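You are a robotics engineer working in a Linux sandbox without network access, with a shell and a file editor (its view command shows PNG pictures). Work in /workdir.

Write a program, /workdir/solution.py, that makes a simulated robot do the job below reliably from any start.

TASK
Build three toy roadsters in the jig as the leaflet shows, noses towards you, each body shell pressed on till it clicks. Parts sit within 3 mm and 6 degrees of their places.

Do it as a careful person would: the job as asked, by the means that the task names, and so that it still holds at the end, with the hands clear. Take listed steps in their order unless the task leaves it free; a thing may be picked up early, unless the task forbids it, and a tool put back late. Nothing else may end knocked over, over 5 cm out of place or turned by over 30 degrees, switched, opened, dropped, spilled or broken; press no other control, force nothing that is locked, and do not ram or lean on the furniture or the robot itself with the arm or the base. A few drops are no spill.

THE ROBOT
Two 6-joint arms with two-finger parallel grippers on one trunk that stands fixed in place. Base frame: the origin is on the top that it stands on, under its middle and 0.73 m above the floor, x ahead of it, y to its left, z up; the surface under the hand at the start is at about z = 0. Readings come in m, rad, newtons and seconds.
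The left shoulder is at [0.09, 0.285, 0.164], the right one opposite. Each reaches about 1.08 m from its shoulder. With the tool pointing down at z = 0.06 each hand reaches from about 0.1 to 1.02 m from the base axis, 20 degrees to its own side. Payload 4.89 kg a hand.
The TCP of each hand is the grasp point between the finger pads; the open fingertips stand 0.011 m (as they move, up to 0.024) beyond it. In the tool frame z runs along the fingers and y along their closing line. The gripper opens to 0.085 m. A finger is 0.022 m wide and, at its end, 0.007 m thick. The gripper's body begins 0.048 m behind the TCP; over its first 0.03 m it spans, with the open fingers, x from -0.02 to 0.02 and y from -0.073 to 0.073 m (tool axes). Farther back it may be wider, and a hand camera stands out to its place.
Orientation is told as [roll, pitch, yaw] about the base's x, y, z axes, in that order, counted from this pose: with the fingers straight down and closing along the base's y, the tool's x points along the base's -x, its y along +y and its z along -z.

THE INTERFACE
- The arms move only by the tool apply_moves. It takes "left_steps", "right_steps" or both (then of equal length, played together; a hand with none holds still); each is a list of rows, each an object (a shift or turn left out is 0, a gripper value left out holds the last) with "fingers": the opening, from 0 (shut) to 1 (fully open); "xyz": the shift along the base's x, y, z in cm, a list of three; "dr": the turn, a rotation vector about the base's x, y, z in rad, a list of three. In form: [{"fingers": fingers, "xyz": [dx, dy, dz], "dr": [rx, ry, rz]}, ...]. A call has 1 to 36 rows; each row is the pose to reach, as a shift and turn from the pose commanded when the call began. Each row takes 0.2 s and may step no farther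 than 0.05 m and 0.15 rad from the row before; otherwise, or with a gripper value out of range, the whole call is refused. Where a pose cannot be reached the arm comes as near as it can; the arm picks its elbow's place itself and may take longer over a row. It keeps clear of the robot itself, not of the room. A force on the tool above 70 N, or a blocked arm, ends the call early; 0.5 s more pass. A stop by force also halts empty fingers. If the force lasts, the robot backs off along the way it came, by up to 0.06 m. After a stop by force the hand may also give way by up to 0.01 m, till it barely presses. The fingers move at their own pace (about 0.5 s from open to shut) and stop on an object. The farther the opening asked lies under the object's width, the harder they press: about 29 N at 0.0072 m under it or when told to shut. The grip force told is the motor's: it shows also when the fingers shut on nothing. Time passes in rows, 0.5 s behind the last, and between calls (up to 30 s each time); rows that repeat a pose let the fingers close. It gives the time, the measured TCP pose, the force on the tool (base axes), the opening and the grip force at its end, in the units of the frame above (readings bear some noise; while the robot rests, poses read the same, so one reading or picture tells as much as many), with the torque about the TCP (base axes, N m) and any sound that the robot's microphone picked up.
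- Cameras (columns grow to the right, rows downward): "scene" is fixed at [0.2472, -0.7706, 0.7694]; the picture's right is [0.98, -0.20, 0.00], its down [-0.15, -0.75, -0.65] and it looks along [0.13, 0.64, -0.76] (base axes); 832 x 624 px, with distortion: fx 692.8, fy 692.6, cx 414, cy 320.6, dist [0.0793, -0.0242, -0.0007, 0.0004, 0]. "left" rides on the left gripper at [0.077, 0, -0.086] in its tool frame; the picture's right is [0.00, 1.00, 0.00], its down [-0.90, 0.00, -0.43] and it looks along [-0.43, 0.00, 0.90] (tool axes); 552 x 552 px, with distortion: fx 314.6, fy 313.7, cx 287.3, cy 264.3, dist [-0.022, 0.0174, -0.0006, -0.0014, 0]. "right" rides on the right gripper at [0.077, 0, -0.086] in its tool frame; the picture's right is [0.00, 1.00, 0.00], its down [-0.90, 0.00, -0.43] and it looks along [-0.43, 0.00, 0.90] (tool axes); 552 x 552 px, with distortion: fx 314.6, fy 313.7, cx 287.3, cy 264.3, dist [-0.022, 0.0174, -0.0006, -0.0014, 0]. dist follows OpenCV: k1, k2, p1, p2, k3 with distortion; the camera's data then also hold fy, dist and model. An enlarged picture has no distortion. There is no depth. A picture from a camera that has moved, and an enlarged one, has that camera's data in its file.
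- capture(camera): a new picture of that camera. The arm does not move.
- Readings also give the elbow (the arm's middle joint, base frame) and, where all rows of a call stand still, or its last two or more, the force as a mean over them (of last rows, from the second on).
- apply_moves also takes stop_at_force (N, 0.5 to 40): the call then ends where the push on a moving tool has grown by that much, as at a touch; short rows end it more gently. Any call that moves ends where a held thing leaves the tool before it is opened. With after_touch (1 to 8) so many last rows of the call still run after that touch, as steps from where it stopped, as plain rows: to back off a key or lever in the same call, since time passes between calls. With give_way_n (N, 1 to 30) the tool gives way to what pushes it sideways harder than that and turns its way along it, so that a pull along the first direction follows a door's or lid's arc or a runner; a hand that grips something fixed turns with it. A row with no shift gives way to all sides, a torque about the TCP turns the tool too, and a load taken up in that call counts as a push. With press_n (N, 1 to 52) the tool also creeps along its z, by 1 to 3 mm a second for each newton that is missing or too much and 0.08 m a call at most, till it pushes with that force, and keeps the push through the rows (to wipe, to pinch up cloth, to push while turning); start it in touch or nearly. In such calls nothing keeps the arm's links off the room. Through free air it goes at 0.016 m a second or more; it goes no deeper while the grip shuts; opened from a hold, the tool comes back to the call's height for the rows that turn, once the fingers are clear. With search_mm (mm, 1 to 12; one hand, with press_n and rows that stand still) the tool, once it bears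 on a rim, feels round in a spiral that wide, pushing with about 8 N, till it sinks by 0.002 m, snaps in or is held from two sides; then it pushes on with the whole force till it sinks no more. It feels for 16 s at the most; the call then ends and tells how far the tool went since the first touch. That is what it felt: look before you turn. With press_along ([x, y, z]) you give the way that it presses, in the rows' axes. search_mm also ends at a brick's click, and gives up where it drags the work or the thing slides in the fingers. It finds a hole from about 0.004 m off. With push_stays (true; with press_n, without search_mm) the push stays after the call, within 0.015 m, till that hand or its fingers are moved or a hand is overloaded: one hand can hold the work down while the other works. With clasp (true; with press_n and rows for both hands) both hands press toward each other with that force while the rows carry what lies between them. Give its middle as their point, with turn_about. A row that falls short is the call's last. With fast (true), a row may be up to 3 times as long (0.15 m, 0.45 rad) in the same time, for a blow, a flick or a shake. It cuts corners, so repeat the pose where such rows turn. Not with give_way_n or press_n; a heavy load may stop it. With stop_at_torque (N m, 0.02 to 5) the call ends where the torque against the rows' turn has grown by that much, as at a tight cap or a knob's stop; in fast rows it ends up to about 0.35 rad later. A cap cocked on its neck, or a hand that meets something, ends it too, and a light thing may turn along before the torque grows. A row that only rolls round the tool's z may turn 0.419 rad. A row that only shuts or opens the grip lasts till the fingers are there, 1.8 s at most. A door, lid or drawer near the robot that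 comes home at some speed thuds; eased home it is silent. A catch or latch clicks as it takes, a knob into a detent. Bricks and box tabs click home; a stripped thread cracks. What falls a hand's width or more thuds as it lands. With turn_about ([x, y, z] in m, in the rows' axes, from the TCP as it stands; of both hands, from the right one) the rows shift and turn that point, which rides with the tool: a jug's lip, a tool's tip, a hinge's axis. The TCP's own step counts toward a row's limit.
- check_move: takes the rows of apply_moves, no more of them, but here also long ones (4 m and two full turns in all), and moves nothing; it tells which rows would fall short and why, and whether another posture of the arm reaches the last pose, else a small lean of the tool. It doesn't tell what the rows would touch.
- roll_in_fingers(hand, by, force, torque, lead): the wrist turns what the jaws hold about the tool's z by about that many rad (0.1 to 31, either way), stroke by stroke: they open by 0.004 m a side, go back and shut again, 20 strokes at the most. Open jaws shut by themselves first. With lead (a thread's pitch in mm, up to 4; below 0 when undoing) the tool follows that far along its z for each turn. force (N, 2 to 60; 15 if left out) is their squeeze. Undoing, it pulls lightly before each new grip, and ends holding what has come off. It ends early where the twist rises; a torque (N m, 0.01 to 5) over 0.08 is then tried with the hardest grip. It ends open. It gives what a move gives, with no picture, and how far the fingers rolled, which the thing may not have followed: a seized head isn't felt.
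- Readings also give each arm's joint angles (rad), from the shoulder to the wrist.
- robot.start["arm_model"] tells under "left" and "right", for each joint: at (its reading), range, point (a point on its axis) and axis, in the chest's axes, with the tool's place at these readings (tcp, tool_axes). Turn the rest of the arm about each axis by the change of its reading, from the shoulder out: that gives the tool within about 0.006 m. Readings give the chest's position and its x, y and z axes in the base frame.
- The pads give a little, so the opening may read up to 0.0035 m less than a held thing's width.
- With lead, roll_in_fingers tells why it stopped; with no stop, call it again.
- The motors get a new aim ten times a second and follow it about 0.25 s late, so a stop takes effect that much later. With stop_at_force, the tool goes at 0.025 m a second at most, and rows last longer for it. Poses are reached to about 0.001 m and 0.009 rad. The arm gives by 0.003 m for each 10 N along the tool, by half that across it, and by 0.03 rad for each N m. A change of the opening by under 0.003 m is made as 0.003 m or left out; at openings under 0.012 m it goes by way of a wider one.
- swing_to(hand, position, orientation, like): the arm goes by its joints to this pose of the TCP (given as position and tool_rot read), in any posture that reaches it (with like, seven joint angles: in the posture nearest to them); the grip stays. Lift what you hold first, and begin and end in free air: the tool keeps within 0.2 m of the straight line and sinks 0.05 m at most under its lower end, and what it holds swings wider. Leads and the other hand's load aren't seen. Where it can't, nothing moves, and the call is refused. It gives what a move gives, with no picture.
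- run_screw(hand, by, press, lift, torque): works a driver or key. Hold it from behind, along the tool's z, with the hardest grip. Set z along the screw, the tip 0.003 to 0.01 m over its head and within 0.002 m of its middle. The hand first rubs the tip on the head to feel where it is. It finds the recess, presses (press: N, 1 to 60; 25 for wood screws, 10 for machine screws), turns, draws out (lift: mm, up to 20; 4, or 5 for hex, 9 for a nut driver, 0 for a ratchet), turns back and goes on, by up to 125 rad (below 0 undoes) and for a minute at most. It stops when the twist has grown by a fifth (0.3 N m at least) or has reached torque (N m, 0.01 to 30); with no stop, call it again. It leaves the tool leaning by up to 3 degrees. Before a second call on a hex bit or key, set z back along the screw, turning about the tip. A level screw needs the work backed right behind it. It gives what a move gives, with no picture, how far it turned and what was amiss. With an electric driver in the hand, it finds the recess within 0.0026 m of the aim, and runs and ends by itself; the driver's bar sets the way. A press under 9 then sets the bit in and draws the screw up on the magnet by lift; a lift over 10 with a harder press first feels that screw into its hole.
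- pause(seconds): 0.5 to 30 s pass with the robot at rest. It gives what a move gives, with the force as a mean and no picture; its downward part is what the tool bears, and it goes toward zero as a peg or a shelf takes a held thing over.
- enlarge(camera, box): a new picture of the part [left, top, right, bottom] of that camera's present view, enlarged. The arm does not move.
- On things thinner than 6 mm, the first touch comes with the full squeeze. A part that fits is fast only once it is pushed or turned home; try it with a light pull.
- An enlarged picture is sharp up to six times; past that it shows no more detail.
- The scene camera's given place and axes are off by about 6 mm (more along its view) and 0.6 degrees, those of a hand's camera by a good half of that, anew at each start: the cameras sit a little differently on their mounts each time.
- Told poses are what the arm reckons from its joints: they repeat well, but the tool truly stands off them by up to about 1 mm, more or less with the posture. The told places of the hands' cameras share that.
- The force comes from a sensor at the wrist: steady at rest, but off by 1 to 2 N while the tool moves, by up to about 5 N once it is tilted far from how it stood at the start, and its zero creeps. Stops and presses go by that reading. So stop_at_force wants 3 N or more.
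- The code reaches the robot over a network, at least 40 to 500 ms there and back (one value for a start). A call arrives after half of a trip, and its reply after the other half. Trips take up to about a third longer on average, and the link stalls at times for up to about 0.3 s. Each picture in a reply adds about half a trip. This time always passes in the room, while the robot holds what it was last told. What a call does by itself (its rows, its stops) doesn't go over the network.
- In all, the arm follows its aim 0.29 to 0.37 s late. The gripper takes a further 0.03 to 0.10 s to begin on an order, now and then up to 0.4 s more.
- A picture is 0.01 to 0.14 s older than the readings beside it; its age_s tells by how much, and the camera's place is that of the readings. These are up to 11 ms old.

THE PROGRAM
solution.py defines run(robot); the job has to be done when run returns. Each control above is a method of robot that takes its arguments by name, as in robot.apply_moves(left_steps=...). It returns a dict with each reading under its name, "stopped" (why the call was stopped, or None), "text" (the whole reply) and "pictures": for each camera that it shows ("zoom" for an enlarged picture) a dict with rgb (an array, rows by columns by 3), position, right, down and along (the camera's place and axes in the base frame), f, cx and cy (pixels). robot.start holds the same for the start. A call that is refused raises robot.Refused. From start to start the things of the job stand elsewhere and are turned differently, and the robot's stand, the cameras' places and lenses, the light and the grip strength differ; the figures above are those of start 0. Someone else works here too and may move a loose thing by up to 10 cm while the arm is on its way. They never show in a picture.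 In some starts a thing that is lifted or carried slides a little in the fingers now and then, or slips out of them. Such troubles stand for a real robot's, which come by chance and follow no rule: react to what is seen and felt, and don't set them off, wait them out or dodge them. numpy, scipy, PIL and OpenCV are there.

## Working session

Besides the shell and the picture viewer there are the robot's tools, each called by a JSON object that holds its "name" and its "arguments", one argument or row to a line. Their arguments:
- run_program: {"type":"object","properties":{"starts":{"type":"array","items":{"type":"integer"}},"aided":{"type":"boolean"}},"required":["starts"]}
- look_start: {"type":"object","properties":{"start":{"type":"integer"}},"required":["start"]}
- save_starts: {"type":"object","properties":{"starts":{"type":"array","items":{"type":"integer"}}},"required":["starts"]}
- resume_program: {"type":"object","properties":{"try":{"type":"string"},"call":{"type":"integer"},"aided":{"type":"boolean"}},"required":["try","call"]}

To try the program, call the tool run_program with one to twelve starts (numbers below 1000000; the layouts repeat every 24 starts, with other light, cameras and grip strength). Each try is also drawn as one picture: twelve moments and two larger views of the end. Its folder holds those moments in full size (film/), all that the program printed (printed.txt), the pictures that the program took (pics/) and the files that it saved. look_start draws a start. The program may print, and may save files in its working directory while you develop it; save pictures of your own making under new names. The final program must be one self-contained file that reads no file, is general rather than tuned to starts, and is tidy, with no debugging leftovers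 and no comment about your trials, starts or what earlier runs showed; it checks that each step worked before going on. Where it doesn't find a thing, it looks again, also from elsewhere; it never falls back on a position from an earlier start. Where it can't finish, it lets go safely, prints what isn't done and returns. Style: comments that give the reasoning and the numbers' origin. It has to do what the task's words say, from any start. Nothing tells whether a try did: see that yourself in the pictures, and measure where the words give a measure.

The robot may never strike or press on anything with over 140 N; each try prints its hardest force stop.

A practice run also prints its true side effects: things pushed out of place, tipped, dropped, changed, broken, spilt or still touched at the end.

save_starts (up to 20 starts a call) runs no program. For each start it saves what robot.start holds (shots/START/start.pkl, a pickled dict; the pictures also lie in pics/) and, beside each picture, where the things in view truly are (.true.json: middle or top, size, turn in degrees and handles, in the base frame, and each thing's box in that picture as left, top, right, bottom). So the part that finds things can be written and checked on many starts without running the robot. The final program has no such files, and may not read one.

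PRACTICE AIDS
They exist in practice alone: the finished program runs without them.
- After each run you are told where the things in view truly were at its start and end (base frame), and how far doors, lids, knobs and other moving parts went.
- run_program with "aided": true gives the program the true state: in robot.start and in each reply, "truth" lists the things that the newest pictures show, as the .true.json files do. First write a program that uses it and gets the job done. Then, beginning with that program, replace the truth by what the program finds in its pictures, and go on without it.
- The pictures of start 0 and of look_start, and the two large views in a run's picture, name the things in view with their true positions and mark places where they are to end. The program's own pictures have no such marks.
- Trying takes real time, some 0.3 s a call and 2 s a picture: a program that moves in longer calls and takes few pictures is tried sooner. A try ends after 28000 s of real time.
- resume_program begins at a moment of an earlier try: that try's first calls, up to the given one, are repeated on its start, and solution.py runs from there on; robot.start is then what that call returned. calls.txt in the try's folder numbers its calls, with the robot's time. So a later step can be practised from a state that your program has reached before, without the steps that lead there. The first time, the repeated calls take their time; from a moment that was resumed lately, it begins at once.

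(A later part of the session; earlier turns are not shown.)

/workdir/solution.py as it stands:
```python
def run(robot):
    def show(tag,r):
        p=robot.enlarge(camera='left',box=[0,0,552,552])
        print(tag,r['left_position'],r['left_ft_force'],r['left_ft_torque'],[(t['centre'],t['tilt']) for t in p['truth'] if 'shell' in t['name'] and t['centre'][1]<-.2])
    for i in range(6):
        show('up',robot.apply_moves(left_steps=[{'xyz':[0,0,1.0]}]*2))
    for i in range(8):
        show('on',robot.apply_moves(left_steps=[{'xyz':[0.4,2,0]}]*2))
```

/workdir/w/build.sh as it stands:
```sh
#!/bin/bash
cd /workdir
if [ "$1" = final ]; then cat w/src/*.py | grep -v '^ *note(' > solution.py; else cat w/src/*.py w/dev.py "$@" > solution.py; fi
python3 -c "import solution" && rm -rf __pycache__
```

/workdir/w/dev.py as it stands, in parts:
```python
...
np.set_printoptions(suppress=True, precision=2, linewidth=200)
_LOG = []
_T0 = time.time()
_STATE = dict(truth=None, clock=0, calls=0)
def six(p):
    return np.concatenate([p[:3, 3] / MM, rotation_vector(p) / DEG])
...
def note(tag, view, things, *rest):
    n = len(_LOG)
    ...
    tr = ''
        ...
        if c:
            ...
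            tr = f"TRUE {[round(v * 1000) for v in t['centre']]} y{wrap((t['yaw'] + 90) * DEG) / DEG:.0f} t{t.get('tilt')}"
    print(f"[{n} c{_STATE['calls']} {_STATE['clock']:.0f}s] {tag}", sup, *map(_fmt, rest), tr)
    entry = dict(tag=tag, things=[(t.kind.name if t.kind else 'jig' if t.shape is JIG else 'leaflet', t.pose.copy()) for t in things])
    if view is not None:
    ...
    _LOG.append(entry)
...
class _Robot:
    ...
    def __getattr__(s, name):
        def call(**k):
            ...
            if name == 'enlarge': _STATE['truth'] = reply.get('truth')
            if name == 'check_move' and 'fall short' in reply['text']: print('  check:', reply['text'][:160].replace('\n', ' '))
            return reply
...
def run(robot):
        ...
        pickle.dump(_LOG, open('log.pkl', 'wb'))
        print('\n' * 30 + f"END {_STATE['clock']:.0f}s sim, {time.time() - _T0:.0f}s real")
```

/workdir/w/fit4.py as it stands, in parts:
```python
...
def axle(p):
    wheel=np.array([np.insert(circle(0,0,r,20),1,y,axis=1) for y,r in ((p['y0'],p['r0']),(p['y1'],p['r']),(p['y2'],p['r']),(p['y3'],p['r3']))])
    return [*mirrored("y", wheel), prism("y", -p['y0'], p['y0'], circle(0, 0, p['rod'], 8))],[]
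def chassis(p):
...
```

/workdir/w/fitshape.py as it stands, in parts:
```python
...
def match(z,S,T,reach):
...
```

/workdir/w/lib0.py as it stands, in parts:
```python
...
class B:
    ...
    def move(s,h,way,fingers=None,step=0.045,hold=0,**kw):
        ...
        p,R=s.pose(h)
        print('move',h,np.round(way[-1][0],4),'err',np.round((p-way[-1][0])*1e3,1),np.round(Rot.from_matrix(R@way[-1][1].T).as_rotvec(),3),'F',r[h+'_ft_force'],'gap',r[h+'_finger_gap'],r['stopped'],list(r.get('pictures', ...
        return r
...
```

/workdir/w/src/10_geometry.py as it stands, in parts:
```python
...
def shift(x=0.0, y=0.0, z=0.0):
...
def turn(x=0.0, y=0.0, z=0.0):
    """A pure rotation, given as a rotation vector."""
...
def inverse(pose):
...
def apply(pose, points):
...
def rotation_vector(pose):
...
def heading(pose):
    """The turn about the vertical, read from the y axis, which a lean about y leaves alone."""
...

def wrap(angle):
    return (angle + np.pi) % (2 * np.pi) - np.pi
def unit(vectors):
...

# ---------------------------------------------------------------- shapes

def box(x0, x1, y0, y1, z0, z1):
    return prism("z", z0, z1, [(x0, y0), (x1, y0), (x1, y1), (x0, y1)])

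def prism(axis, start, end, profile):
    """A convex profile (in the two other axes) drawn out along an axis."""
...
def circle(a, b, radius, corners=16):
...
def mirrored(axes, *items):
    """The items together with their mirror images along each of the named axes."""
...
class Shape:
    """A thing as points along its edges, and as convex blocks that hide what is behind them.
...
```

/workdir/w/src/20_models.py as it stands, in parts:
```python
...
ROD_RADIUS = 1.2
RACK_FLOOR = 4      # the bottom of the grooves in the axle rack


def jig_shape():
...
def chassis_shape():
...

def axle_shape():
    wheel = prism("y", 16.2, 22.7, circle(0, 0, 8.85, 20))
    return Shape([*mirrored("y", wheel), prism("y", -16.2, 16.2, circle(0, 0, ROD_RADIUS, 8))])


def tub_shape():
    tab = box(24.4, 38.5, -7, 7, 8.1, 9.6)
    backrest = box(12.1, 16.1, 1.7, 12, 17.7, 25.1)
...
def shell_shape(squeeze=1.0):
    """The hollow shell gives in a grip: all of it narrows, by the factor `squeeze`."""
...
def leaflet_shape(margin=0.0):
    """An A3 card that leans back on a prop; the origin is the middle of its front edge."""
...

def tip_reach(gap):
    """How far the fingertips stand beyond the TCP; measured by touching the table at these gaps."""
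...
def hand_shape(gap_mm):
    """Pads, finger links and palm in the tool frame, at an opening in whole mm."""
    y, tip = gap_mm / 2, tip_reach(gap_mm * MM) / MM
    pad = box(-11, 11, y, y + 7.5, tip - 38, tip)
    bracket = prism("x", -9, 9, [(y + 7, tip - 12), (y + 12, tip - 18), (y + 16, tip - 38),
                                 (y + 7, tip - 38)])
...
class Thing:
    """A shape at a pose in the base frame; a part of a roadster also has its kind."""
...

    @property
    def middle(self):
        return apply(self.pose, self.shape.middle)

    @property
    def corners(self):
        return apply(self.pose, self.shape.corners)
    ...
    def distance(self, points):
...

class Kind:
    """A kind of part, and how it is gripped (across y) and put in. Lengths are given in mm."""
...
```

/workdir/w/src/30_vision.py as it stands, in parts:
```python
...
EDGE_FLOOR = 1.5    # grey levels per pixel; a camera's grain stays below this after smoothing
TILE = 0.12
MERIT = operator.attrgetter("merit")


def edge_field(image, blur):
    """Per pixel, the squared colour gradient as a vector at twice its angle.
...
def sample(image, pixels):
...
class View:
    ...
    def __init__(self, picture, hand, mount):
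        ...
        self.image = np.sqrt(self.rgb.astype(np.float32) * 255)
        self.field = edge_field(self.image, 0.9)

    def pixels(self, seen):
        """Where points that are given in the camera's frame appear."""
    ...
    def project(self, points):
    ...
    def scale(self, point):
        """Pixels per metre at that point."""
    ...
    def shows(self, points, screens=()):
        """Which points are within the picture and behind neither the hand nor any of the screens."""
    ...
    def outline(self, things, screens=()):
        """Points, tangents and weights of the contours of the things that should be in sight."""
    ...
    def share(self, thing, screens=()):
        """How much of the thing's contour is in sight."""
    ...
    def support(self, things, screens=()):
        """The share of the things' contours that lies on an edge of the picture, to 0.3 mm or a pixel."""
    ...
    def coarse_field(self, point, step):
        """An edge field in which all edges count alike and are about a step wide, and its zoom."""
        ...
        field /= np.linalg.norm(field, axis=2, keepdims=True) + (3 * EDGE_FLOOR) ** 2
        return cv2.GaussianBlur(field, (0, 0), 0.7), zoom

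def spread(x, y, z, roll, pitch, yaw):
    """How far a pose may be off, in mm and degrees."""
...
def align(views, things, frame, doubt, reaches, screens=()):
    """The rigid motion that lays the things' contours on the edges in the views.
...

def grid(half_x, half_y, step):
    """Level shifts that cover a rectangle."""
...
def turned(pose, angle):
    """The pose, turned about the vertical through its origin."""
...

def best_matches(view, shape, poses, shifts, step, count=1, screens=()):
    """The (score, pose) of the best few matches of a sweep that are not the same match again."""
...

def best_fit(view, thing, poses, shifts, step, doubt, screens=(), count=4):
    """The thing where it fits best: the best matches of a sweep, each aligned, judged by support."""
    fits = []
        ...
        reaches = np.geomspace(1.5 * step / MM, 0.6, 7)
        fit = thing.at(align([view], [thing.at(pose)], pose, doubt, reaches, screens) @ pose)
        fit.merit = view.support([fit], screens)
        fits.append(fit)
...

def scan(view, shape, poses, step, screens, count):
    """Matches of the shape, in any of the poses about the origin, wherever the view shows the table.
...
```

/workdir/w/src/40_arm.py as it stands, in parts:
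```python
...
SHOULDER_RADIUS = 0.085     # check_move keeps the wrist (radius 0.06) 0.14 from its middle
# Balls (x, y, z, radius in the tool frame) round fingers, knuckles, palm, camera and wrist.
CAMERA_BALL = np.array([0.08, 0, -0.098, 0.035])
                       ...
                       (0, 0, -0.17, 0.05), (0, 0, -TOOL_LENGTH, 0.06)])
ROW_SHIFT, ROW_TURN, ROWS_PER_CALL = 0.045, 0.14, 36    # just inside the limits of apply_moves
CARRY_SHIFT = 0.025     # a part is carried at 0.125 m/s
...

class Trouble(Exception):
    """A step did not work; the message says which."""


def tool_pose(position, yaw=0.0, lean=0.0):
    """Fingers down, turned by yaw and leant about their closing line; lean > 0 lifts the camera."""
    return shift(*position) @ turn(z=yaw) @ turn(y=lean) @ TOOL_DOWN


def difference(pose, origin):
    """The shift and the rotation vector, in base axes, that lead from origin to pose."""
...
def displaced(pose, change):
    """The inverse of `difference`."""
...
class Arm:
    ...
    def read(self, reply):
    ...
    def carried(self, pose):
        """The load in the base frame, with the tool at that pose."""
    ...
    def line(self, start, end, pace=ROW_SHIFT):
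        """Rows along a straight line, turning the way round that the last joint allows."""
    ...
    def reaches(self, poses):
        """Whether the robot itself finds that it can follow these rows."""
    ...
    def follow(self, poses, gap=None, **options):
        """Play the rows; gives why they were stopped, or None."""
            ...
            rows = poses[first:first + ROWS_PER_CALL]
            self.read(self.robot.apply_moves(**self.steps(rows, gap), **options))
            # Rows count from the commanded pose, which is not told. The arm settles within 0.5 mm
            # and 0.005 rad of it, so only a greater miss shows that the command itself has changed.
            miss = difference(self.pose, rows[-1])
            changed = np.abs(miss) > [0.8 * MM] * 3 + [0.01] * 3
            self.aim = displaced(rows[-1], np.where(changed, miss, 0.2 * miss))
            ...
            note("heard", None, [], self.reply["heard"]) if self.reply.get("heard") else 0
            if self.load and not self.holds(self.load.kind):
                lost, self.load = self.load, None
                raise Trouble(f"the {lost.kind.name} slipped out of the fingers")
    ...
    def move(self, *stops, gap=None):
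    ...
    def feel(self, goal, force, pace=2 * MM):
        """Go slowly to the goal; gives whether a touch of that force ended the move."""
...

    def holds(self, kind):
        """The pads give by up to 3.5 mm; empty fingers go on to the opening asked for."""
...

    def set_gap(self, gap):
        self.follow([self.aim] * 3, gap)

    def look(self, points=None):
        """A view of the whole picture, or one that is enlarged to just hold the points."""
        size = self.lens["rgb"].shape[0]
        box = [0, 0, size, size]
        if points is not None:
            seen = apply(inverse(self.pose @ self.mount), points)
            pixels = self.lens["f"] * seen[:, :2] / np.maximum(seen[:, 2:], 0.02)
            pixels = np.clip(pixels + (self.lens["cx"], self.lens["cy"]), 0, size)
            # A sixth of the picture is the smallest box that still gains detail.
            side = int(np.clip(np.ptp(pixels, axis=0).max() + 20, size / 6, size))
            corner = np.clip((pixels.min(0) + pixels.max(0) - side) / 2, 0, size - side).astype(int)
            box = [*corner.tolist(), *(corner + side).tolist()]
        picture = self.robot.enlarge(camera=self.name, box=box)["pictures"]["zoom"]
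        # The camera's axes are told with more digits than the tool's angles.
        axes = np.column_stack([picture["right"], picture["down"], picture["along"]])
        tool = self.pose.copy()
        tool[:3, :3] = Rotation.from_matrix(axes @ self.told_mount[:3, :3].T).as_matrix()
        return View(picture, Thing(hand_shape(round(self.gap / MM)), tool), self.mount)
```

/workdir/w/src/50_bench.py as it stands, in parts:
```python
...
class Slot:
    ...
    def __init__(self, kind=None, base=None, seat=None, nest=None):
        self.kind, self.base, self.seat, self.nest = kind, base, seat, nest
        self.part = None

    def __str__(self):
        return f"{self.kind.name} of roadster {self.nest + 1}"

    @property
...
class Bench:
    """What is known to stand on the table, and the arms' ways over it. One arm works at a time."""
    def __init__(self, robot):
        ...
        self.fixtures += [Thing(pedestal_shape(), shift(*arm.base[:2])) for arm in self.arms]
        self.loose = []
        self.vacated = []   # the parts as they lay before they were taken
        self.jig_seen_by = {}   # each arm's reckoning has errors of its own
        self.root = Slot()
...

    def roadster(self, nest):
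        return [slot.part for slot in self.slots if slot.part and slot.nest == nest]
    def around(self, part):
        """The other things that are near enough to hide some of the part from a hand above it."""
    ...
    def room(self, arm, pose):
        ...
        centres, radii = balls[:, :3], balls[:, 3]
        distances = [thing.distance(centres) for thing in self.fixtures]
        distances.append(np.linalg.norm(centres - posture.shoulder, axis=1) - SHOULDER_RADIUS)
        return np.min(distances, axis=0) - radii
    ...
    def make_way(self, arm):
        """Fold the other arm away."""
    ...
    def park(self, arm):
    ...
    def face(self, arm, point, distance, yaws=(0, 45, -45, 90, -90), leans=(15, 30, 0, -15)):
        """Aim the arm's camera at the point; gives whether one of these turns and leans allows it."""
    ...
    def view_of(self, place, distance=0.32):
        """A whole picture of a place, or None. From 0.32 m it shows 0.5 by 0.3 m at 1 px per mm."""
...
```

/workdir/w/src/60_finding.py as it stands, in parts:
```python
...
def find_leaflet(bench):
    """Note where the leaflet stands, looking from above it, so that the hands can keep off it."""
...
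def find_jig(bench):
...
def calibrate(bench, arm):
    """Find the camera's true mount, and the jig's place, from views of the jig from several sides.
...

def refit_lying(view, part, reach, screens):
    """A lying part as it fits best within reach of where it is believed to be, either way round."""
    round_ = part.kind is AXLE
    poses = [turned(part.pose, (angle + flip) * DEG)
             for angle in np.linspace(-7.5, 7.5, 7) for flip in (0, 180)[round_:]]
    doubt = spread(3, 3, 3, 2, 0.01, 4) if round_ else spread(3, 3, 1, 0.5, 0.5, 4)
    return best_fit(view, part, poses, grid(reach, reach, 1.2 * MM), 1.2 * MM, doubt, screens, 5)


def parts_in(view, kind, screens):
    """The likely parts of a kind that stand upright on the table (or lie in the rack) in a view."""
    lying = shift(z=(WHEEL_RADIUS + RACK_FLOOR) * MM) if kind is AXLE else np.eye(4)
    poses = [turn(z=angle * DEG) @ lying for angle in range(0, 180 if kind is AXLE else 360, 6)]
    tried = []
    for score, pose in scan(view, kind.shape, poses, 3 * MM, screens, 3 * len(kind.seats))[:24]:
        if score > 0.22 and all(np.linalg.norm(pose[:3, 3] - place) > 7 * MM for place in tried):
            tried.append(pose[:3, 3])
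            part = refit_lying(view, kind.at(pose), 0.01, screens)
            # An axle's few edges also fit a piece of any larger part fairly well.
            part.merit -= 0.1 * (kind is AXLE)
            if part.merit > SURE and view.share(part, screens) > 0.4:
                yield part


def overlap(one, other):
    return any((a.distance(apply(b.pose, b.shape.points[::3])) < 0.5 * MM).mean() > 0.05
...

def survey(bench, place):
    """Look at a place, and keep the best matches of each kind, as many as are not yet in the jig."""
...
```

```bash
cd /workdir; sed "s/, prism(\"y\", -p\['y0'\], p\['y0'\], circle(0, 0, p\['rod'\], 8))\]/]/" w/fit4.py > w/fit5.py; python3 w/fit5.py axle | grep -v '^\[ 0\.  '; sed "s/circle(0, 0, p\['rod'\], 8)/circle(0,0,1.1,8)/" w/fit4.py > w/fit5.py; python3 w/fit5.py axle| grep -v '^\[ 0\.  '
```

```text
0.028395671445054612 y0=15.91 y1=16.84 y2=22.12 y3=22.90 r0=8.22 r=9.01 r3=8.14 rod=1.20
locate [-0.26 -0.02 -0.    0.06] [0.07 0.03 0.01 0.11]
held [-0.2   0.02 -0.    0.05] [0.11 0.04 0.   0.18]
[-0.4   0.81 -0.01  0.91] [0.59 0.02 0.14 0.03]
0.06246689094543642 y0=15.94 y1=16.95 y2=22.27 y3=22.88 r0=8.33 r=8.84 r3=8.38 rod=1.20
locate [-0.03 -0.01 -0.    0.02] [0.04 0.03 0.   0.08]
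held [0.02 0.01 0.   0.01] [0.1  0.04 0.   0.14]
[-0.44  0.81  0.02  0.87] [0.63 0.03 0.13 0.03]
```

```bash
cd /workdir; cat > w/ed.py <<'E'
def sub(f,a,b,n=1):
    import glob
    p=glob.glob('/workdir/w/src/'+f+'*')[0]; s=open(p).read(); assert a in s,(f,a); open(p,'w').write(s.replace(a,b,n))
def cut(f,a,b,new):
    import glob
    p=glob.glob('/workdir/w/src/'+f+'*')[0]; s=open(p).read(); i=s.index(a); j=len(s) if b is None else s.index(b,i); open(p,'w').write(s[:i]+new+s[j:])
E
python3 - <<'E'
exec(open('/workdir/w/ed.py').read())
cut('20','def axle_shape','def tub_shape','''def axle_shape():
    wheel = [np.insert(circle(0, 0, radius, 20), 1, y, axis=1)
             for y, radius in ((15.9, 8.2), (16.85, WHEEL_RADIUS), (22.1, WHEEL_RADIUS), (22.9, 8.15))]
    return Shape([*mirrored("y", wheel), prism("y", -15.9, 15.9, circle(0, 0, ROD_RADIUS, 8))])


''')
sub('20','''def tip_reach(gap):''','''def housing_shape():
    """The room that an arm's base takes up above its foot; measured by touch."""
    return Shape([box(-HOUSING, HOUSING, -HOUSING, HOUSING, 32, 230)], spacing=50)


def tip_reach(gap):''')
sub('20','''in the axle rack
''','''in the axle rack
HOUSING = 90        # half the width of an arm's base where it overhangs the table
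''')
cut('20','class Kind:',None,'''class Pinch:
    """Where a part can be gripped, given in mm and degrees.

    The frame's origin is the point that the fingertips reach, its y the closing line, and the hand
    comes down its z.
    """

    def __init__(self, width, tips, yaw=0, roll=0):
        self.width = width * MM
        self.frame = shift(*np.multiply(tips, MM)) @ turn(z=yaw * DEG) @ turn(x=roll * DEG)


class Kind:
    """A kind of part, and how it is gripped and put in. Lengths are given in mm."""

    def __init__(self, name, shape, seats, entry, bears, pinches):
        self.name, self.shape = name, shape
        self.seats = [shift(x * MM, 0, z * MM) for x, z in seats]   # on the chassis; its own: the nest
        self.entry = entry * MM     # from this far above its seat, it still touches nothing
        self.bears = bears * MM     # if it bears higher above its seat than this, it is on a rim
        # The first is for putting it in. The others get it out of a tight place, or right it.
        self.pinches = pinches

    def at(self, pose):
        return Thing(self.shape, pose, self)


def from_either_side(width, x, y, z):
    return [Pinch(width, (x, side * y, z), roll=-90 * side) for side in (1, -1)]


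JIG, LEAFLET = jig_shape(), leaflet_shape()
# In the first pinch the tips stay over 1 mm clear of what stands beside the part: the jig's side
# stops (chassis), the ridges of the rack (axle), the chassis's sills (tub).
CHASSIS = Kind("chassis", chassis_shape(), [(0, NEST_TOP)], entry=5, bears=1, pinches=[
    Pinch(36, (0, 0, 3.2)), Pinch(36, (0, 0, 8), roll=180), *from_either_side(10, 0, 6, 5),
    *[Pinch(20.9, (x, 0, 4.5), yaw=90) for x in (37.4, -37.4)]])
AXLE = Kind("wheel axle", axle_shape(), [(x, FLOOR + ROD_RADIUS) for x in (AXLE_X, -AXLE_X)],
            entry=11, bears=3.5, pinches=[
    Pinch(45.8, (0, 0, -4.5)), *from_either_side(18, 0, 13, 0),
    *[Pinch(18, (0, y, -4), yaw=90) for y in (19.4, -19.4)]])
TUB = Kind("seat tub", tub_shape(), [(0, FLOOR)], entry=11, bears=2, pinches=[
    Pinch(27, (0, 0, 9)), Pinch(28, (0, 0, 9), roll=180), *from_either_side(18.5, 1, 3, 9),
    Pinch(30.3, (1.35, 0, 11), yaw=90)])
SHELL = Kind("body shell", shell_shape(), [(0, 2)], entry=29, bears=3.5, pinches=[
    Pinch(43.6, (0, 0, 4)), Pinch(43.6, (0, 0, 13), roll=180), *from_either_side(20.3, 2, 10, 10.2),
    Pinch(37.6, (37.3, 0, 8), yaw=90)])
KINDS = CHASSIS, AXLE, TUB, SHELL   # in the leaflet's order
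''')
sub('10','def wrap(angle):','''def tilt(pose):
    """The angle between the pose's z axis and the vertical."""
    return np.arccos(np.clip(pose[2, 2], -1, 1))


def wrap(angle):''')
# vision
sub('30','''        self.field = edge_field(self.image, 0.9)
''','''        self.field = edge_field(self.image, 0.9)
        self.explained = []     # pixels on the edges of known things, which sweeps pass over
''')
sub('30','''        return cv2.GaussianBlur(field, (0, 0), 0.7), zoom''','''        for pixel in self.explained:
            cv2.circle(field, np.round(pixel * zoom).astype(int).tolist(), 1, (0, 0), -1)
        return cv2.GaussianBlur(field, (0, 0), 0.7), zoom''')
cut('30','def scan(',None,'''def scan(view, shape, poses, step, screens, count, tiles=TABLE_TILES):
    """Matches of the shape, in any of the poses about the origin, wherever the view shows the tiles.

    Within a tile, the same edges of the shape are its contour.
    """
    field, zoom = view.coarse_field(view.ground, step)
    width = shape.radius / 4 * view.scale(view.ground) * zoom
    busy = cv2.GaussianBlur(np.linalg.norm(field, axis=2), (0, 0), width)
    matches = []
    for centre in tiles:
        shifts = grid(TILE / 2, TILE / 2, step)
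        shifts = shifts[view.shows(centre + shifts, screens)]
        if len(shifts):
            # Bare table has next to no edges, and is not worth the time.
            shifts = shifts[sample(busy, view.project(centre + shifts)[None] * zoom)[0] > 0.06]
        if len(shifts):
            matches += best_matches(view, shape, [shift(*centre) @ pose for pose in poses], shifts,
                                    step, count)
    return sorted(matches, key=lambda match: -match[0])
''')
s=open('/workdir/w/src/30_vision.py').read(); g=s[s.index('def grid('):s.index('def best_matches')]
cut('30','def grid(','def best_matches','')
sub('10','''

# ---------------------------------------------------------------- shapes''','\n\n'+g.rstrip()+'''


# ---------------------------------------------------------------- shapes''')
sub('30','TILE = 0.12\n','TILE = 0.12\nTABLE_TILES = grid(0.36, 0.72, TILE) + (0.33, 0, 0)\n')
# arm
sub('40','''in the tool frame
        self.lens''','''in the tool frame
        self.width = 0.0    # of the load, where it is gripped
        self.clicks = 0     # how many have been heard
        self.lens''')
sub('40','''            if self.load and not self.holds(self.load.kind):
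''','''            self.clicks += "snap" in str(self.reply.get("heard"))
            if self.load and ("left the tool" in str(self.reply["stopped"]) or not self.holds):
''')
cut('40','    def holds(self, kind):','    def look(','''    def set_gap(self, gap):
        self.follow([self.aim] * 3, gap)

    @property
    def holds(self):
        """The pads give by up to 3.5 mm; empty fingers go on to the opening asked for."""
        return -5 * MM < self.gap - self.width < 3 * MM

    def grip(self, width):
        """The fingers press their hardest from 7.2 mm under a thing's width."""
        self.width = width
        self.set_gap(width - 8 * MM)

    def release(self, spare=8 * MM):
        """Open enough to let go but too little to touch a neighbour, and back away."""
        self.load = None
        self.set_gap(max(self.width, self.gap) + spare)
        self.move(backed(self.aim, 0.05))

''')
sub('40','def difference(','''def backed(pose, distance):
    """The tool, drawn as nearly upward as it can go without a pad moving toward what it straddles."""
    closing = pose[:3, 1]
    return shift(*distance * unit((0, 0, 1) - closing[2] * closing)) @ pose


def difference(''')
# bench
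sub('50','''        self.loose = []
        self.vacated = []   # the parts as they lay before they were taken
''','''        self.housings = [Thing(housing_shape(), shift(*arm.base[:2])) for arm in self.arms]
        self.loose = []
        self.rack = []      # the axles as they lay at first
''')
sub('50','for thing in self.fixtures]\n        distances','for thing in self.fixtures + self.housings]\n        distances')
# finding
cut('60','def refit_lying','def parts_in','''def refit_lying(view, part, reach, screens):
    """A part that lies flat, as it fits best near where it is believed to be, either way round."""
    round_ = part.kind is AXLE
    poses = [turned(part.pose, (angle + flip) * DEG)
             for angle in np.linspace(-7.5, 7.5, 7) for flip in ((0,) if round_ else (0, 180))]
    doubt = spread(3, 3, 3, 2, 0.01, 4) if round_ else spread(3, 3, 1, 0.5, 0.5, 4)
    return best_fit(view, part, poses, grid(reach, reach, 1.2 * MM), 1.2 * MM, doubt, screens, 5)


def refit_askew(view, part, screens):
    """The same for a part that may lean on something, at any height."""
    round_ = part.kind is AXLE
    ray, middle = unit(part.middle - view.eye), shift(*part.shape.middle)
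    angles = (-7 * DEG, 0, 7 * DEG)
    poses = [shift(*depth * ray) @ part.pose @ middle @ turn(z=flip) @ turn(*tip) @ inverse(middle)
             for depth in (-0.01, 0, 0.01) for flip in ((0, np.pi) if part.kind is CHASSIS else (0,))
             for tip in itertools.product(angles, (0,) if round_ else angles, angles)]
    doubt = spread(6, 6, 6, 8, 0.01 if round_ else 8, 8)
    poses = [pose for _, pose in best_matches(view, part.shape, poses, grid(0.009, 0.009, 1.5 * MM),
                                              1.5 * MM, 6)]
    return best_fit(view, part, poses, np.zeros((1, 3)), 1.5 * MM, doubt, screens, 4)


''')
cut('60','def survey(',None,'''def take_stock(bench, view, found):
    """Keep the best of the old and new matches, as many of each kind as are not yet in the jig."""
    for part in bench.loose:
        # What this view should show counts for little unless it is found again.
        if view.share(part, bench.fixtures + bench.assembly) > 0.8:
            part.merit *= 0.7
    wanted, kept = bench.wanted, []
    for part in sorted(bench.loose + found, key=MERIT, reverse=True):
        if wanted[part.kind] and not any(overlap(part, other) for other in kept + bench.assembly):
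            wanted[part.kind] -= 1
            kept.append(part)
    bench.loose = kept
    note("survey", view, kept, " ".join(f"{p.kind.name[-4:]}{p.merit:.2f}" for p in kept))


def survey(bench, place):
    """Look at a place for parts that lie flat."""
    view = bench.view_of(place)
    if view:
        screens = bench.fixtures + bench.assembly
        take_stock(bench, view, [part for kind in bench.wanted for part in parts_in(view, kind, screens)])


def strays_in(view, kind, place, known):
    """The likely parts of a kind within 0.12 m of a place, however they lie."""
    round_ = kind is AXLE
    poses = [turn(z=yaw * DEG) @ turn(y=pitch * DEG) @ turn(x=roll * DEG) @ shift(*-kind.shape.middle)
             for yaw in range(0, 360, 9) for pitch in ((0,) if round_ else (-18, 0, 18))
             for roll in (range(0, 91, 10) if round_ else range(0, 360, 18))]
    # The lowest corner is tried 8 mm up, between table and nests; the fit finds the true height.
    poses = [shift(z=0.008 - kind.at(pose).corners[:, 2].min()) @ pose for pose in poses]
    view.explained = view.project(view.outline(known)[0])
    tiles = place + grid(TILE / 2, TILE / 2, TILE / 2)[[0, 2, 6, 8]]
    for _, pose in scan(view, kind.shape, poses, 3.5 * MM, (), 8, tiles)[:14]:
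        part = kind.at(pose)
        screens = [thing for thing in known if near(part, thing)]
        part = refit_askew(view, part, ())
        if part.merit > 0.3:
            part = refit_askew(view, part, screens)
            part.merit *= min(1.0, 0.4 + view.share(part, screens))
        if part.merit > SURE + 0.05:
            yield part


def seek_stray(bench, kind, place):
    """Look closely at a place where a part may have fallen."""
    view = bench.view_of(place, 0.24)
    if view:
        refit_assembly(bench, view)
        known = bench.assembly + [part for part in bench.loose if part.kind is not kind]
        found = list(strays_in(view, kind, place, known))
        note("stray", view, sorted(found, key=MERIT)[::-1][:1] + known, kind.name, place / MM, *[x for p in sorted(found, key=MERIT)[::-1][:3] for x in (p.merit, six(p.pose))])
        take_stock(bench, view, found)
''')
cut('60','def overlap(','def take_stock','''def near(one, other):
    return np.linalg.norm(one.middle - other.middle) < one.shape.radius + other.shape.radius


def overlap(one, other):
    """Whether two things take up the same room, more than a touch would explain."""
    return near(one, other) and any(
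        (a.distance(apply(b.pose, b.shape.points[::3])) < 0).mean() > 0.1
        or np.linalg.norm(a.middle - b.middle) < 0.006 and a.kind is b.kind
        for a, b in ((one, other), (other, one)))


''')
sub('60','def refit_lying','''def refit_assembly(bench, view, nest=None, screens=()):
    """Move the jig and all in it to where this view sees them, then one roadster within its nest.

    The jig is screwed down, but the arm's errors vary with its posture; a chassis has 0.6 mm of play.
    """
    def refit(things, doubt, screens):
        motion = align([view], things, things[0].pose, doubt, (2, 1.5, 1, 0.7, 0.6), screens)
        for thing in things:
            thing.pose = motion @ thing.pose

    back = bench.jig_seen_by[bench.at_work] @ inverse(bench.jig.pose)
    for thing in bench.assembly:
        thing.pose = back @ thing.pose
    refit(bench.assembly, spread(0.6, 0.6, 0.4, 0.05, 0.05, 0.2), screens)
    if bench.roadster(nest):
        refit(bench.roadster(nest), spread(0.7, 0.4, 0.01, 0.01, 0.01, 0.5), [bench.jig, *screens])


def refit_lying''')
sub('50','    def roadster(','''    @property
    def wanted(self):
        """How many parts of each kind are not yet in the jig."""
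        return collections.Counter(slot.kind for slot in self.slots if not slot.part)

    def roadster(''')
sub('50','''        self.part = None

    def __str__''','''        self.part = None
        self.setbacks = 0
        self.fault = None   # what is amiss with a part that is in

    def __str__''')
E
cat > w/src/70_handling.py <<'E'


# ---------------------------------------------------------------- picking up

HOVER = 0.07    # this far above its grip, a part is in the middle of the hand's picture
SEEN = 0.55     # from close by, a true fit has a support of 0.65 to 0.9, and one 1 mm off under 0.55

Grip = collections.namedtuple("Grip", "cost arm part pinch hold gap")


def finger_room(pose, gap, things):
    """How far fingers, palm and camera are from the table and the things."""
    points = apply(pose, hand_shape(round(gap / MM)).points)
    centres, radii = apply(pose, BODY_BALLS[:, :3]), BODY_BALLS[:, 3]
    things = [thing for thing in things if np.linalg.norm(thing.middle - pose[:3, 3]) < 0.25]
    return min([points[:, 2].min(), (centres[:, 2] - radii).min()]
               + [thing.distance(points).min() for thing in things]
               + [(thing.distance(centres) - radii).min() for thing in things])


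def holds_of(pinch):
    """The tool's poses on the part for a pinch: either way round, at several leans."""
    for flip, lean in itertools.product((0, np.pi), np.array([0, 10, 20, 30, 42, -12, -25]) * DEG):
        # A leaning pad's lower corner, 11 mm from its middle, takes the place of its tip.
        yield (pinch.frame @ shift(z=11 * MM * abs(np.sin(lean))) @ turn(z=flip) @ turn(y=lean)
               @ TOOL_DOWN @ shift(z=-tip_reach(pinch.width)))


def grips(bench, part, pinches, seat=None):
    """The ways to hold a part that leave room where it lies, and in the seat if one is given."""
    neighbours = [thing for thing in bench.loose + bench.assembly if thing is not part]
    for pinch in pinches:
        for arm, hold in itertools.product(bench.arms, holds_of(pinch)):
            poses = [pose @ hold for pose in (part.pose, seat) if pose is not None]
            slant = max(tilt(pose @ TOOL_DOWN) for pose in poses)
            room = min(bench.room(arm, backed(pose, back)).min() for pose in poses for back in (0, HOVER))
            if slant > 55 * DEG or room < 0:
                continue
            for short, spare in itertools.product((0, 2), (12, 8, 5)):
                gap, shallow = pinch.width + spare * MM, hold @ shift(z=-short * MM)
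                if finger_room(part.pose @ shallow, gap, neighbours) > MM:
                    # Upright fingers hold best; next come room to spare, a short reach, and keeping on.
                    cost = (slant / (10 * DEG) + 100 * max(0.02 - room, 0) + (12 - spare) / 4 + short
                            + 2 * np.linalg.norm(part.middle - arm.base) + 0.5 * arm.resting
                            + 0.1 * abs(heading(poses[-1])) - 2 * part.merit)
                    yield Grip(cost, arm, part, pinch, shallow, gap)
                    break


def reach_for(bench, slot):
    """Bring a hand over the part that is best taken for the slot; gives the grip, or None.

    What has fallen on the jig comes first, since it is in the way.
    """
    parts = [part for part in bench.loose if part.kind is slot.kind]
    fallen = [part for part in parts if bench.jig.distance(part.corners * (1, 1, 0)).min() < MM]
    pinches = slot.kind.pinches
    for group, way in itertools.product((fallen, parts), ((pinches[:1], slot.pose), (pinches,))):
        options = [grip for part in group for grip in grips(bench, part, *way)]
        for grip in sorted(options, key=lambda grip: grip.cost)[:10]:
            bench.make_way(grip.arm)
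            pose = grip.part.pose @ grip.hold
            note("grip", None, [], grip.arm.name, grip.cost, "pinch", pinches.index(grip.pinch), six(inverse(grip.pinch.frame) @ grip.hold @ TOOL_DOWN)[3:], grip.gap / MM, six(grip.part.pose))
            if bench.go(grip.arm, backed(pose, HOVER), gap=grip.gap, onward=[pose]):
                return grip
    return None


def surroundings(part, margin):
    return np.concatenate([part.corners + offset for offset in grid(margin, margin, margin)])


def close_in(bench, slot):
    """Get a hand over a part for the slot, and see from close by just how that lies."""
    searches = itertools.chain((functools.partial(survey, bench, place) for place in SURVEY),
                               (functools.partial(seek_stray, bench, slot.kind, place)
                                for place in bench.mishaps[::-1][:3] + [MIDDLE]))
    for _ in range(4):
        while (grip := reach_for(bench, slot)) is None:
            search = next(searches, None)
            if search is None:
                raise Impasse(f"no {slot.kind.name} is to be found within reach")
            search()
        part, screens = grip.part, bench.around(grip.part)
        view = grip.arm.look(surroundings(part, 0.012))
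        seen = refit_lying(view, part, 0.012, screens)
        if seen.merit < 0.7 or tilt(part.pose) > 2 * DEG:
            seen = max(seen, refit_askew(view, part, screens), key=MERIT)
        note("locate", view, [seen, *[t for t in screens if t.kind or t.shape is JIG]], part.kind.name, six(seen.pose), six(inverse(part.pose) @ seen.pose))
        if seen.merit < SEEN:
            bench.loose.remove(part)
            raise Trouble(f"the {part.kind.name} is not where it was seen")
        change = np.linalg.norm(seen.corners - part.corners, axis=1).max()
        part.pose, part.merit = seen.pose, seen.merit
        # The grip was chosen for the old pose: it stands if little has changed and it still has room.
        neighbours = [thing for thing in bench.loose + bench.assembly if thing is not part]
        if change < 8 * MM and finger_room(part.pose @ grip.hold, grip.gap, neighbours) > 0.3 * MM:
            return grip
    raise Trouble(f"the {slot.kind.name} looks different each time")


def pick(bench, grip):
    """Close the fingers on the part that the hand hovers over, and see that they have it."""
    _, arm, part, pinch, hold, _ = grip
    kind, pose = part.kind, part.pose @ hold
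    arm.move(backed(pose, 0.03))
    if arm.feel(pose, 6, pace=3 * MM) and np.linalg.norm(difference(arm.pose, pose)[:3]) > 3 * MM:
        arm.move(backed(arm.aim, 0.05))
        raise Trouble(f"the fingers met something beside the {kind.name}")
    arm.grip(pinch.width)
    note("closed", None, [], arm.gap / MM, six(inverse(pose) @ arm.pose), arm.reply[arm.name + "_ft_force"], arm.reply[arm.name + "_gripper_force"])
    # The closing fingers centre the part and square it; only x, z and pitch stay as they were.
    miss = inverse(arm.pose) @ pose
    miss = shift(miss[0, 3], 0, miss[2, 3]) @ turn(y=rotation_vector(miss)[1])
    arm.load = kind.at(miss @ inverse(hold))
    if kind is SHELL and pinch in kind.pinches[:2]:
        arm.load.shape = shell_shape(round(arm.gap / pinch.width, 2))
    if not (arm.holds and refit_load(arm, arm.look(part.corners), bench.around(part))):
        arm.release()
        raise Trouble(f"the fingers did not get hold of the {kind.name} as planned")
    bench.loose.remove(part)
    draw_out(bench, arm)


def draw_out(bench, arm):
    """If an arm's base overhangs the load, slide it out low over the table by the shortest free way."""
    def covered(pose):
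        points = apply(arm.carried(pose).pose, arm.load.shape.points[::4])
        return any(housing.distance(points + (0, 0, 0.1)).min() < 0.012 for housing in bench.housings)

    def free(pose):
        load = arm.carried(pose)
        points = apply(load.pose, load.shape.points[::4])
        return (finger_room(pose, arm.gap, bench.loose) > MM
                and all(part.distance(points).min() > MM for part in bench.loose if near(load, part)))

    if covered(arm.aim):
        start = shift(z=3 * MM) @ arm.aim
        for offset in sorted(grid(0.07, 0.07, 0.007), key=np.linalg.norm):
            goal = shift(*offset) @ start
            rows = arm.line(start, goal, 5 * MM)
            if (not covered(goal) and bench.room(arm, goal).min() > 0 and all(map(free, rows))
                    and arm.reaches(rows)):
                note("draw out", None, [], offset / MM)
                arm.move(start)
                arm.feel(goal, 8, pace=4 * MM)
                return


def refit_load(arm, view, screens=()):
    """See how the load sits in the fingers, where it may slide or tip; gives whether it is seen."""
    part, tool = arm.carried(view.hand.pose), view.hand.pose
    # The pads hold it about 6 mm behind their tips. An axle held by its ends turns without showing it.
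    pivot = tool @ shift(z=tip_reach(arm.gap) - 6 * MM)
    spins = part.kind is AXLE and arm.width == AXLE.pinches[0].width
    poses = [pivot @ turn(y=pitch * DEG) @ inverse(pivot) @ part.pose
             for pitch in ((0,) if spins else range(-44, 45, 2))]
    shifts = grid(0.012, 0.008, 0.8 * MM)[:, [0, 2, 1]] @ tool[:3, :3].T
    pitch = 0.01 if spins else 1
    stayed = best_fit(view, part, [part.pose], np.zeros((1, 3)), 0.8 * MM,
                      spread(0.4, 0.5, 0.3, 0.7, pitch, 0.7), screens, frame=pivot)
    poses = [pose for _, pose in best_matches(view, part.shape, poses, shifts, 0.8 * MM, 8)]
    slid = best_fit(view, part, poses, np.zeros((1, 3)), 0.8 * MM, spread(3, 0.7, 3, 1.5, 4 * pitch, 1.5),
                    screens, 8, pivot)
    seen = slid if slid.merit > stayed.merit + 0.04 else stayed
    note("held", view, [seen], "SLID" if seen is slid else "stayed", stayed.merit, six(inverse(part.pose) @ stayed.pose), slid.merit, six(inverse(part.pose) @ slid.pose), arm.gap / MM)
    if seen.merit > SEEN:
        arm.load.pose = inverse(tool) @ seen.pose
    return seen.merit > SEEN


def free_spots(bench, radius, start):
    """Places on the table between the arms with that much room around them, nearest first."""
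    spots = MIDDLE + (0.05, 0, 0) + grid(0.12, 0.24, 0.03)
    things = [bench.jig] + bench.fixtures + bench.loose + bench.rack
    room = np.min([thing.distance(spots + (0, 0, 0.005)) for thing in things], axis=0)
    lack = np.maximum(radius - room, 0)
    return spots[np.argsort(50 * lack + np.linalg.norm(spots - start, axis=1))][:5]


def lay_down(bench, arm):
    """Lay the load on a free spot of the table, as nearly upright as the hand can turn it there."""
    spare = 14 * MM
    load = arm.carried(arm.aim)
    # The part is first turned about its length till its y is level, then about y.
    roll = np.arctan2(load.pose[2, 1], load.pose[2, 2])
    yaw = np.arctan2(load.pose[1, 0], load.pose[0, 0])
    spots = free_spots(bench, load.shape.radius + 0.03, load.middle)
    for left in np.sign(roll) * np.append(np.arange(0, abs(roll), 4 * DEG), abs(roll)):
        pose = turn(z=yaw) @ turn(x=left) @ inverse(arm.load.pose)
        lowest, fingers = arm.carried(pose).corners[:, 2].min(), finger_room(pose, arm.width + spare, [])
        # Fingers that reach under the part leave it that far to fall.
        if lowest - fingers > 6 * MM and left != roll:
            continue
        for spot, angle in itertools.product(spots, (0, 45, -45, 90, -90, 180)):
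            goal = shift(*spot[:2], -min(lowest, fingers - MM)) @ turn(z=angle * DEG) @ pose
            if (finger_room(goal, arm.width + spare, bench.loose + bench.assembly + bench.rack) > 0
                    and bench.room(arm, backed(goal, 0.05)).min() > 0
                    and bench.go(arm, shift(z=0.02) @ goal, onward=[goal])):
                arm.feel(goal, 5)
                part = load.kind.at(arm.carried(arm.pose).pose)
                note("laid", None, [], six(part.pose), left / DEG)
                arm.release(spare)
                return part.middle
    raise Trouble(f"there is no room to lay the {load.kind.name} down")


# ---------------------------------------------------------------- putting in

def line_up(bench, arm, slot):
    """Bring the load over its seat, seeing both in one picture."""
    name = slot.kind.name
    for _ in range(4):
        goal = slot.pose @ inverse(arm.load.pose)
        if finger_room(goal, arm.gap, bench.assembly) < -0.8 * MM:
            raise Trouble(f"the {name} has slid so that the fingers would be in its way")
        over = shift(z=OVER_PARTS - arm.carried(goal).corners[:, 2].min()) @ goal
        if not bench.go(arm, over, onward=[goal]):
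            raise Trouble(f"there is no way to the jig with the {name}")
        view = arm.look(np.concatenate([arm.carried(arm.pose).corners,
                                        apply(slot.pose, grid(0.04, 0.04, 0.04))]))
        if not refit_load(arm, view):
            raise Trouble(f"the {name} is not in the fingers as it was taken")
        part = arm.carried(view.hand.pose)
        refit_assembly(bench, view, slot.nest, [part])
        note("over", view, [part, slot.base.part, *[t for t in bench.assembly if t is not slot.base.part]], six(inverse(slot.pose) @ part.pose), 'jig', six(inverse(bench.jig_seen_by[arm]) @ bench.jig.pose))
        change = difference(slot.pose @ inverse(arm.load.pose), goal)
        if (np.abs(change) < spread(3, 3, 2, 3, 3, 3)).all():
            return
    raise Trouble(f"the {name} keeps sliding in the fingers")


def insert(bench, arm, slot):
    """Lower the load into its seat. If it bears too high up, lift it and aim a little aside."""
    for x, y in ((0, 0), (0, 0), (0.8, 0), (-0.8, 0)):
        line_up(bench, arm, slot)
        goal = slot.pose @ shift(x * MM, y * MM) @ inverse(arm.load.pose)
        # An axle's thin rod must not be pressed on the floor: it is let go 1 mm short, in its slot.
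        depth = MM if slot.kind is AXLE else -1.5 * MM
        if not arm.feel(shift(z=slot.kind.entry) @ goal, 6, pace=5 * MM):
            arm.feel(shift(z=depth) @ goal, 6, pace=1.5 * MM)
        miss = inverse(slot.pose) @ arm.carried(arm.pose).pose
        note("touch", None, [], six(miss), arm.reply[arm.name + "_ft_force"], bool(arm.reply["stopped"]), arm.gap / MM)
        if miss[2, 3] < slot.kind.bears:
            return
    raise Trouble(f"the {slot} does not go in")


def press_home(arm, clicks):
    """Press down, harder each time, till there are more clicks than that; push fits take 6 to 24 N."""
    for force in (18, 27, 36, 48):
        if arm.clicks == clicks:
            arm.follow([arm.aim] * 10, press_n=force, press_along=[0, 0, -1])
            note("press", None, [], force, six(arm.pose @ TOOL_DOWN), arm.reply[arm.name + "_ft_force"], arm.reply.get("heard"), arm.gap / MM)
    return arm.clicks > clicks


def look_at_seat(bench, arm, slot):
    """The part as it fits best in or just over the slot."""
    part = slot.kind.at(slot.pose)
    view = arm.look(np.concatenate([part.corners, apply(slot.pose, grid(0.06, 0.06, 0.06))]))
    refit_assembly(bench, view, slot.nest, [part])
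    shifts = np.concatenate([grid(0.004, 0.003, MM) + (0, 0, z * MM) for z in range(-3, 10)])
    doubt = spread(2, 1, 1, 2, 0.01 if slot.kind is AXLE else 2, 2)
    screens = bench.around(part)
    seated = best_fit(view, part, [slot.pose], grid(0.002, 0.002, MM), MM, doubt * (1, 1, 0.4, 1, 1, 1), screens)
    raised_ = best_fit(view, part, [slot.pose], shifts, MM, doubt, screens)
    part = raised_ if raised_.merit > seated.merit + 0.04 else seated
    note("seated", view, [part, *bench.assembly], str(slot), six(inverse(slot.pose) @ part.pose), 'jig', six(inverse(bench.jig_seen_by[arm]) @ bench.jig.pose))
    return part


def fill(bench, slot):
    """Fetch a part, put it into the slot, and see that it sits there."""
    grip = close_in(bench, slot)
    pick(bench, grip)
    if grip.pinch is not slot.kind.pinches[0]:
        raise Trouble(f"the {slot.kind.name} has to be laid down and taken anew")
    arm, clicks = grip.arm, grip.arm.clicks
    insert(bench, arm, slot)
    if slot.kind is SHELL and not press_home(arm, clicks):
        slot.fault = "was not heard to click"
    arm.release()
    part = look_at_seat(bench, arm, slot)
    miss = difference(part.pose, slot.pose)
    # A seated part is within its play. A shell is fast by now, and is judged with its roadster.
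    seated = part.merit > SEEN and (np.abs(miss) < spread(1.2, 2, 1.5, 2.3, 2, 4)).all()
    if not seated and slot.kind is not SHELL:
        raise Trouble(f"the {slot} is not in its seat")
    slot.part = part.at(displaced(slot.pose, seated * miss * (1, 1, 0, 0, 0, 1)))


# ---------------------------------------------------------------- the job

SETBACKS = 10   # for one part; then the job is given up


def get_bearings(bench):
    find_leaflet(bench)
    find_jig(bench)
    for arm in bench.arms:
        calibrate(bench, arm)
        for place in SURVEY[:4]:
            if place[1] * arm.side > 0:
                survey(bench, place)
    bench.rack = [part.at(part.pose) for part in bench.loose if part.kind is AXLE]


def recover(bench, kind):
    """After a setback, empty the hand and look how things lie where it happened."""
    arm = bench.at_work
    place = lay_down(bench, arm) if arm.load else arm.pose[:3, 3]
    bench.mishaps.append(place * (1, 1, 0))
    survey(bench, bench.mishaps[-1])
    seek_stray(bench, kind, bench.mishaps[-1])


def build(bench):
    """Fill the slots in the leaflet's order."""
    for slot in bench.slots:
        for setbacks in range(SETBACKS):
            try:
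                if setbacks:
                    recover(bench, slot.kind)
                fill(bench, slot)
                break
            except Trouble as trouble:
                note("TROUBLE", None, [], slot, trouble)
                print(f"Trying again: {trouble}.")
        else:
            raise Impasse(f"the {slot} failed {SETBACKS} times")


def inspect(bench):
    """Look at the finished roadsters, and note any that is off by the task's 3 mm or 6 degrees."""
    arm = bench.at_work
    if not bench.face(arm, bench.jig.middle, 0.24):
        raise Trouble("the finished roadsters cannot be looked at")
    view = arm.look(bench.jig.corners)
    refit_assembly(bench, view)
    for slot in bench.slots:
        if slot.kind is SHELL:
            seen = refit_lying(view, slot.part, 0.005, bench.around(slot.part))
            miss = difference(seen.pose, slot.base.pose @ slot.seat)
            note("final", view, [seen], miss[:3] / MM, miss[3:] / DEG)
            if seen.merit < SURE or np.linalg.norm(miss[:3]) > 3 * MM or np.linalg.norm(miss[3:]) > 6 * DEG:
                slot.fault = "is not seen in its place"


def withdraw(bench, arm):
    """Set down whatever the hand still holds, right where it is, and fold the arm away."""
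    try:
        if arm.load:
            arm.feel(shift(z=-arm.carried(arm.aim).corners[:, 2].min()) @ arm.aim, 4)
            arm.release()
        bench.park(arm)
    except Trouble as trouble:
        print(f"The {arm.name} arm stays where it is: {trouble}.")


def run(robot):
    bench = Bench(robot)
    try:
        get_bearings(bench)
        build(bench)
        inspect(bench)
    except (Trouble, Impasse) as reason:
        print(f"Stopped: {reason}.")
    withdraw(bench, bench.at_work)
    undone = [f"the {slot} {slot.fault or 'is not in'}" for slot in bench.slots
              if slot.fault or not slot.part]
    print("Not done: " + "; ".join(undone) + "." if undone else "Three roadsters stand in the jig.")
E
python3 - <<'E'
exec(open('/workdir/w/ed.py').read())
sub('40','''class Trouble(Exception):
    """A step did not work; the message says which."""
''','''class Trouble(Exception):
    """A step did not work, but may do so another time."""


class Impasse(Exception):
    """The job cannot go on."""
''')
cut('40','# Balls (x, y, z','ROW_SHIFT, ROW_TURN','''# Balls (x, y, z, radius in the tool frame) round palm, camera and wrist; then fingers and knuckles.
BODY_BALLS = np.array([(0, 0, -0.11, 0.045), (0.08, 0, -0.098, 0.035), (0, 0, -0.17, 0.05),
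                       (0, 0, -TOOL_LENGTH, 0.06)])
HAND_BALLS = np.array([*BODY_BALLS, (0, 0.03, 0, 0.02), (0, -0.03, 0, 0.02),
                       (0, 0.047, -0.055, 0.026), (0, -0.047, -0.055, 0.026)])
''')
sub('40','''            self.read(self.robot.apply_moves(**self.steps(rows, gap), **options))
''','''            try:
                self.read(self.robot.apply_moves(**self.steps(rows, gap), **options))
            except self.robot.Refused as refusal:
                raise Trouble(f"a move was refused: {refusal}") from refusal
''')
sub('50','        self.setbacks = 0\n','')
sub('50','''as they lay at first
''','''as they lay at first
        self.mishaps = []   # the places where something went wrong
''')
sub('30','doubt, screens=(), count=4):\n    """The thing where it fits best: the best matches of a sweep, each aligned, judged by support."""','''doubt, screens=(), count=4, frame=None):
    """The thing where it fits best: the best matches of a sweep, each aligned, judged by support.

    The doubt is given in the thing's own frame, unless there is another.
    """''')
sub('30','''        fit = thing.at(align([view], [thing.at(pose)], pose, doubt, reaches, screens) @ pose)
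''','''        motion = align([view], [thing.at(pose)], pose if frame is None else frame, doubt, reaches, screens)
        fit = thing.at(motion @ pose)
''')
s=open('/workdir/w/dev.py').read()
s=s.replace("_LOG = []","_LOG = []\n_print = print\ndef say(*a):\n    with open('notes.txt', 'a') as f: _print(*a, file=f)").replace("    print(f\"[{n}","    say(f\"[{n}").replace("print('  check","say('  check").replace("'\\n' * 30 + ","")
open('/workdir/w/dev.py','w').write(s)
E
cat > w/sabotage.py <<'E'


_follow = Arm.follow
_RNG = []
def _follow2(self, poses, gap=None, **options):
    if not _RNG: _RNG.append(np.random.default_rng(int(self.lens['rgb'].sum())))
    rng = _RNG[0]
    if (self.load and not options and np.linalg.norm((poses[-1] - self.aim)[:2, 3]) > .05 and self.width == self.load.kind.pinches[0].width
            and abs(poses[-1][0, 3] - .282) < .05 and poses[-1][2, 3] > .07 and rng.random() < (.2 if self.load.kind is AXLE else .3)):
        n = min(len(poses), 34)
        k = int(rng.integers(max(3, n - 10), n))
        rows = (poses + [poses[-1]] * 2)[:k + 1]
        steps = self.steps(rows)
        steps[self.name + '_steps'][-1]['fingers'] = (self.width + .012) / .085
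        self.read(self.robot.apply_moves(**steps))
        self.aim = self.pose
        note("SABOTAGE", None, [], self.load.kind.name, six(self.pose)[:3])
        return _follow(self, [self.aim] * 3, self.width - .008)
    return _follow(self, poses, gap, **options)
Arm.follow = _follow2
E
cat > w/t4.py <<'E'
exec(open('/workdir/w/off.py').read().split("if __name")[0])
def truth(s):
    out=[]
    for c in ('scene','left','right'):
        for t in json.load(open(f'/workdir/shots/{s}/pics/000_{c}.true.json'))['things']:
            if not any(np.allclose(t['centre'],u['centre']) for u in out): out.append(t)
    return out
class Rb: pass
def mkbench(s):
    r=Rb(); r.start=pickle.load(open(f'/workdir/shots/{s}/start.pkl','rb')); b=Bench(r)
    for t in truth(s):
        p=shift(*t['centre'][:2])@turn(z=(t['yaw']+90)*DEG)
        if 'leaflet' in t['name']: b.fixtures.append(Thing(leaflet_shape(8),p@shift(-.0965)))
        for k in KINDS:
            if k.name in t['name']: b.loose.append(k.at(shift(z=.013*(k is AXLE))@p))
    return b
if __name__=='__main__':
  rng=np.random.default_rng(0); C=collections.Counter(); t=time.time()
  for s in range(24):
    b=mkbench(s); line=[]
    for p in b.loose:
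        if p.kind is AXLE: continue
        home=p.pose
        for trial in range(2):
            if trial:
                a=rng.uniform(0,7); p.pose=shift(*rng.uniform(.05,.1)*np.array([np.cos(a),np.sin(a)]))@home
                if any(o.distance(apply(p.pose,p.shape.points)).min()<.004 for o in b.loose+b.fixtures if o is not p): continue
            g=min(grips(b,p,p.kind.pinches[:1],shift(.28,0,.016)),key=lambda g:g.cost,default=None); way='direct'
            if not g: g=min(grips(b,p,p.kind.pinches),key=lambda g:g.cost,default=None); way='interim' if g else 'NONE'
            C[trial,way]+=1
            if way!='direct' or g.cost>5: line.append(f'{"moved " if trial else ""}{p.kind.name[-4:]}{p.pose[:2,3]} {heading(p.pose)/DEG:.0f} {way} {g and round(g.cost,1)}')
        p.pose=home
    if line: print(s,'; '.join(line))
  print(C,time.time()-t)
E
w/build.sh; python3 w/t4.py
```

```text
1 moved hell[ 0.13 -0.28] 2 interim 2.8
2 moved ssis[0.16 0.37] 31 interim 6.3
6 moved ssis[0.07 0.27] -6 interim 2.8;  tub[ 0.13 -0.27] -6 interim 2.8; moved  tub[ 0.17 -0.33] -6 direct 5.0
11  tub[ 0.13 -0.29] 1 interim 2.8
14 moved  tub[ 0.21 -0.59] 20 direct 5.8
16 moved  tub[ 0.41 -0.32] 87 interim 0.8; ssis[0.15 0.32] -0 interim 7.7; moved hell[ 0.19 -0.24] 3 direct 6.6
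17  tub[ 0.13 -0.29] -7 interim 2.8; moved  tub[ 0.05 -0.28] -7 interim 2.8
19 ssis[0.14 0.28] -3 direct 6.1
20  tub[ 0.12 -0.3 ] -33 interim 5.1
Counter({(0, 'direct'): 198, (1, 'direct'): 94, (1, 'interim'): 5, (0, 'interim'): 5}) 18.778048515319824
```

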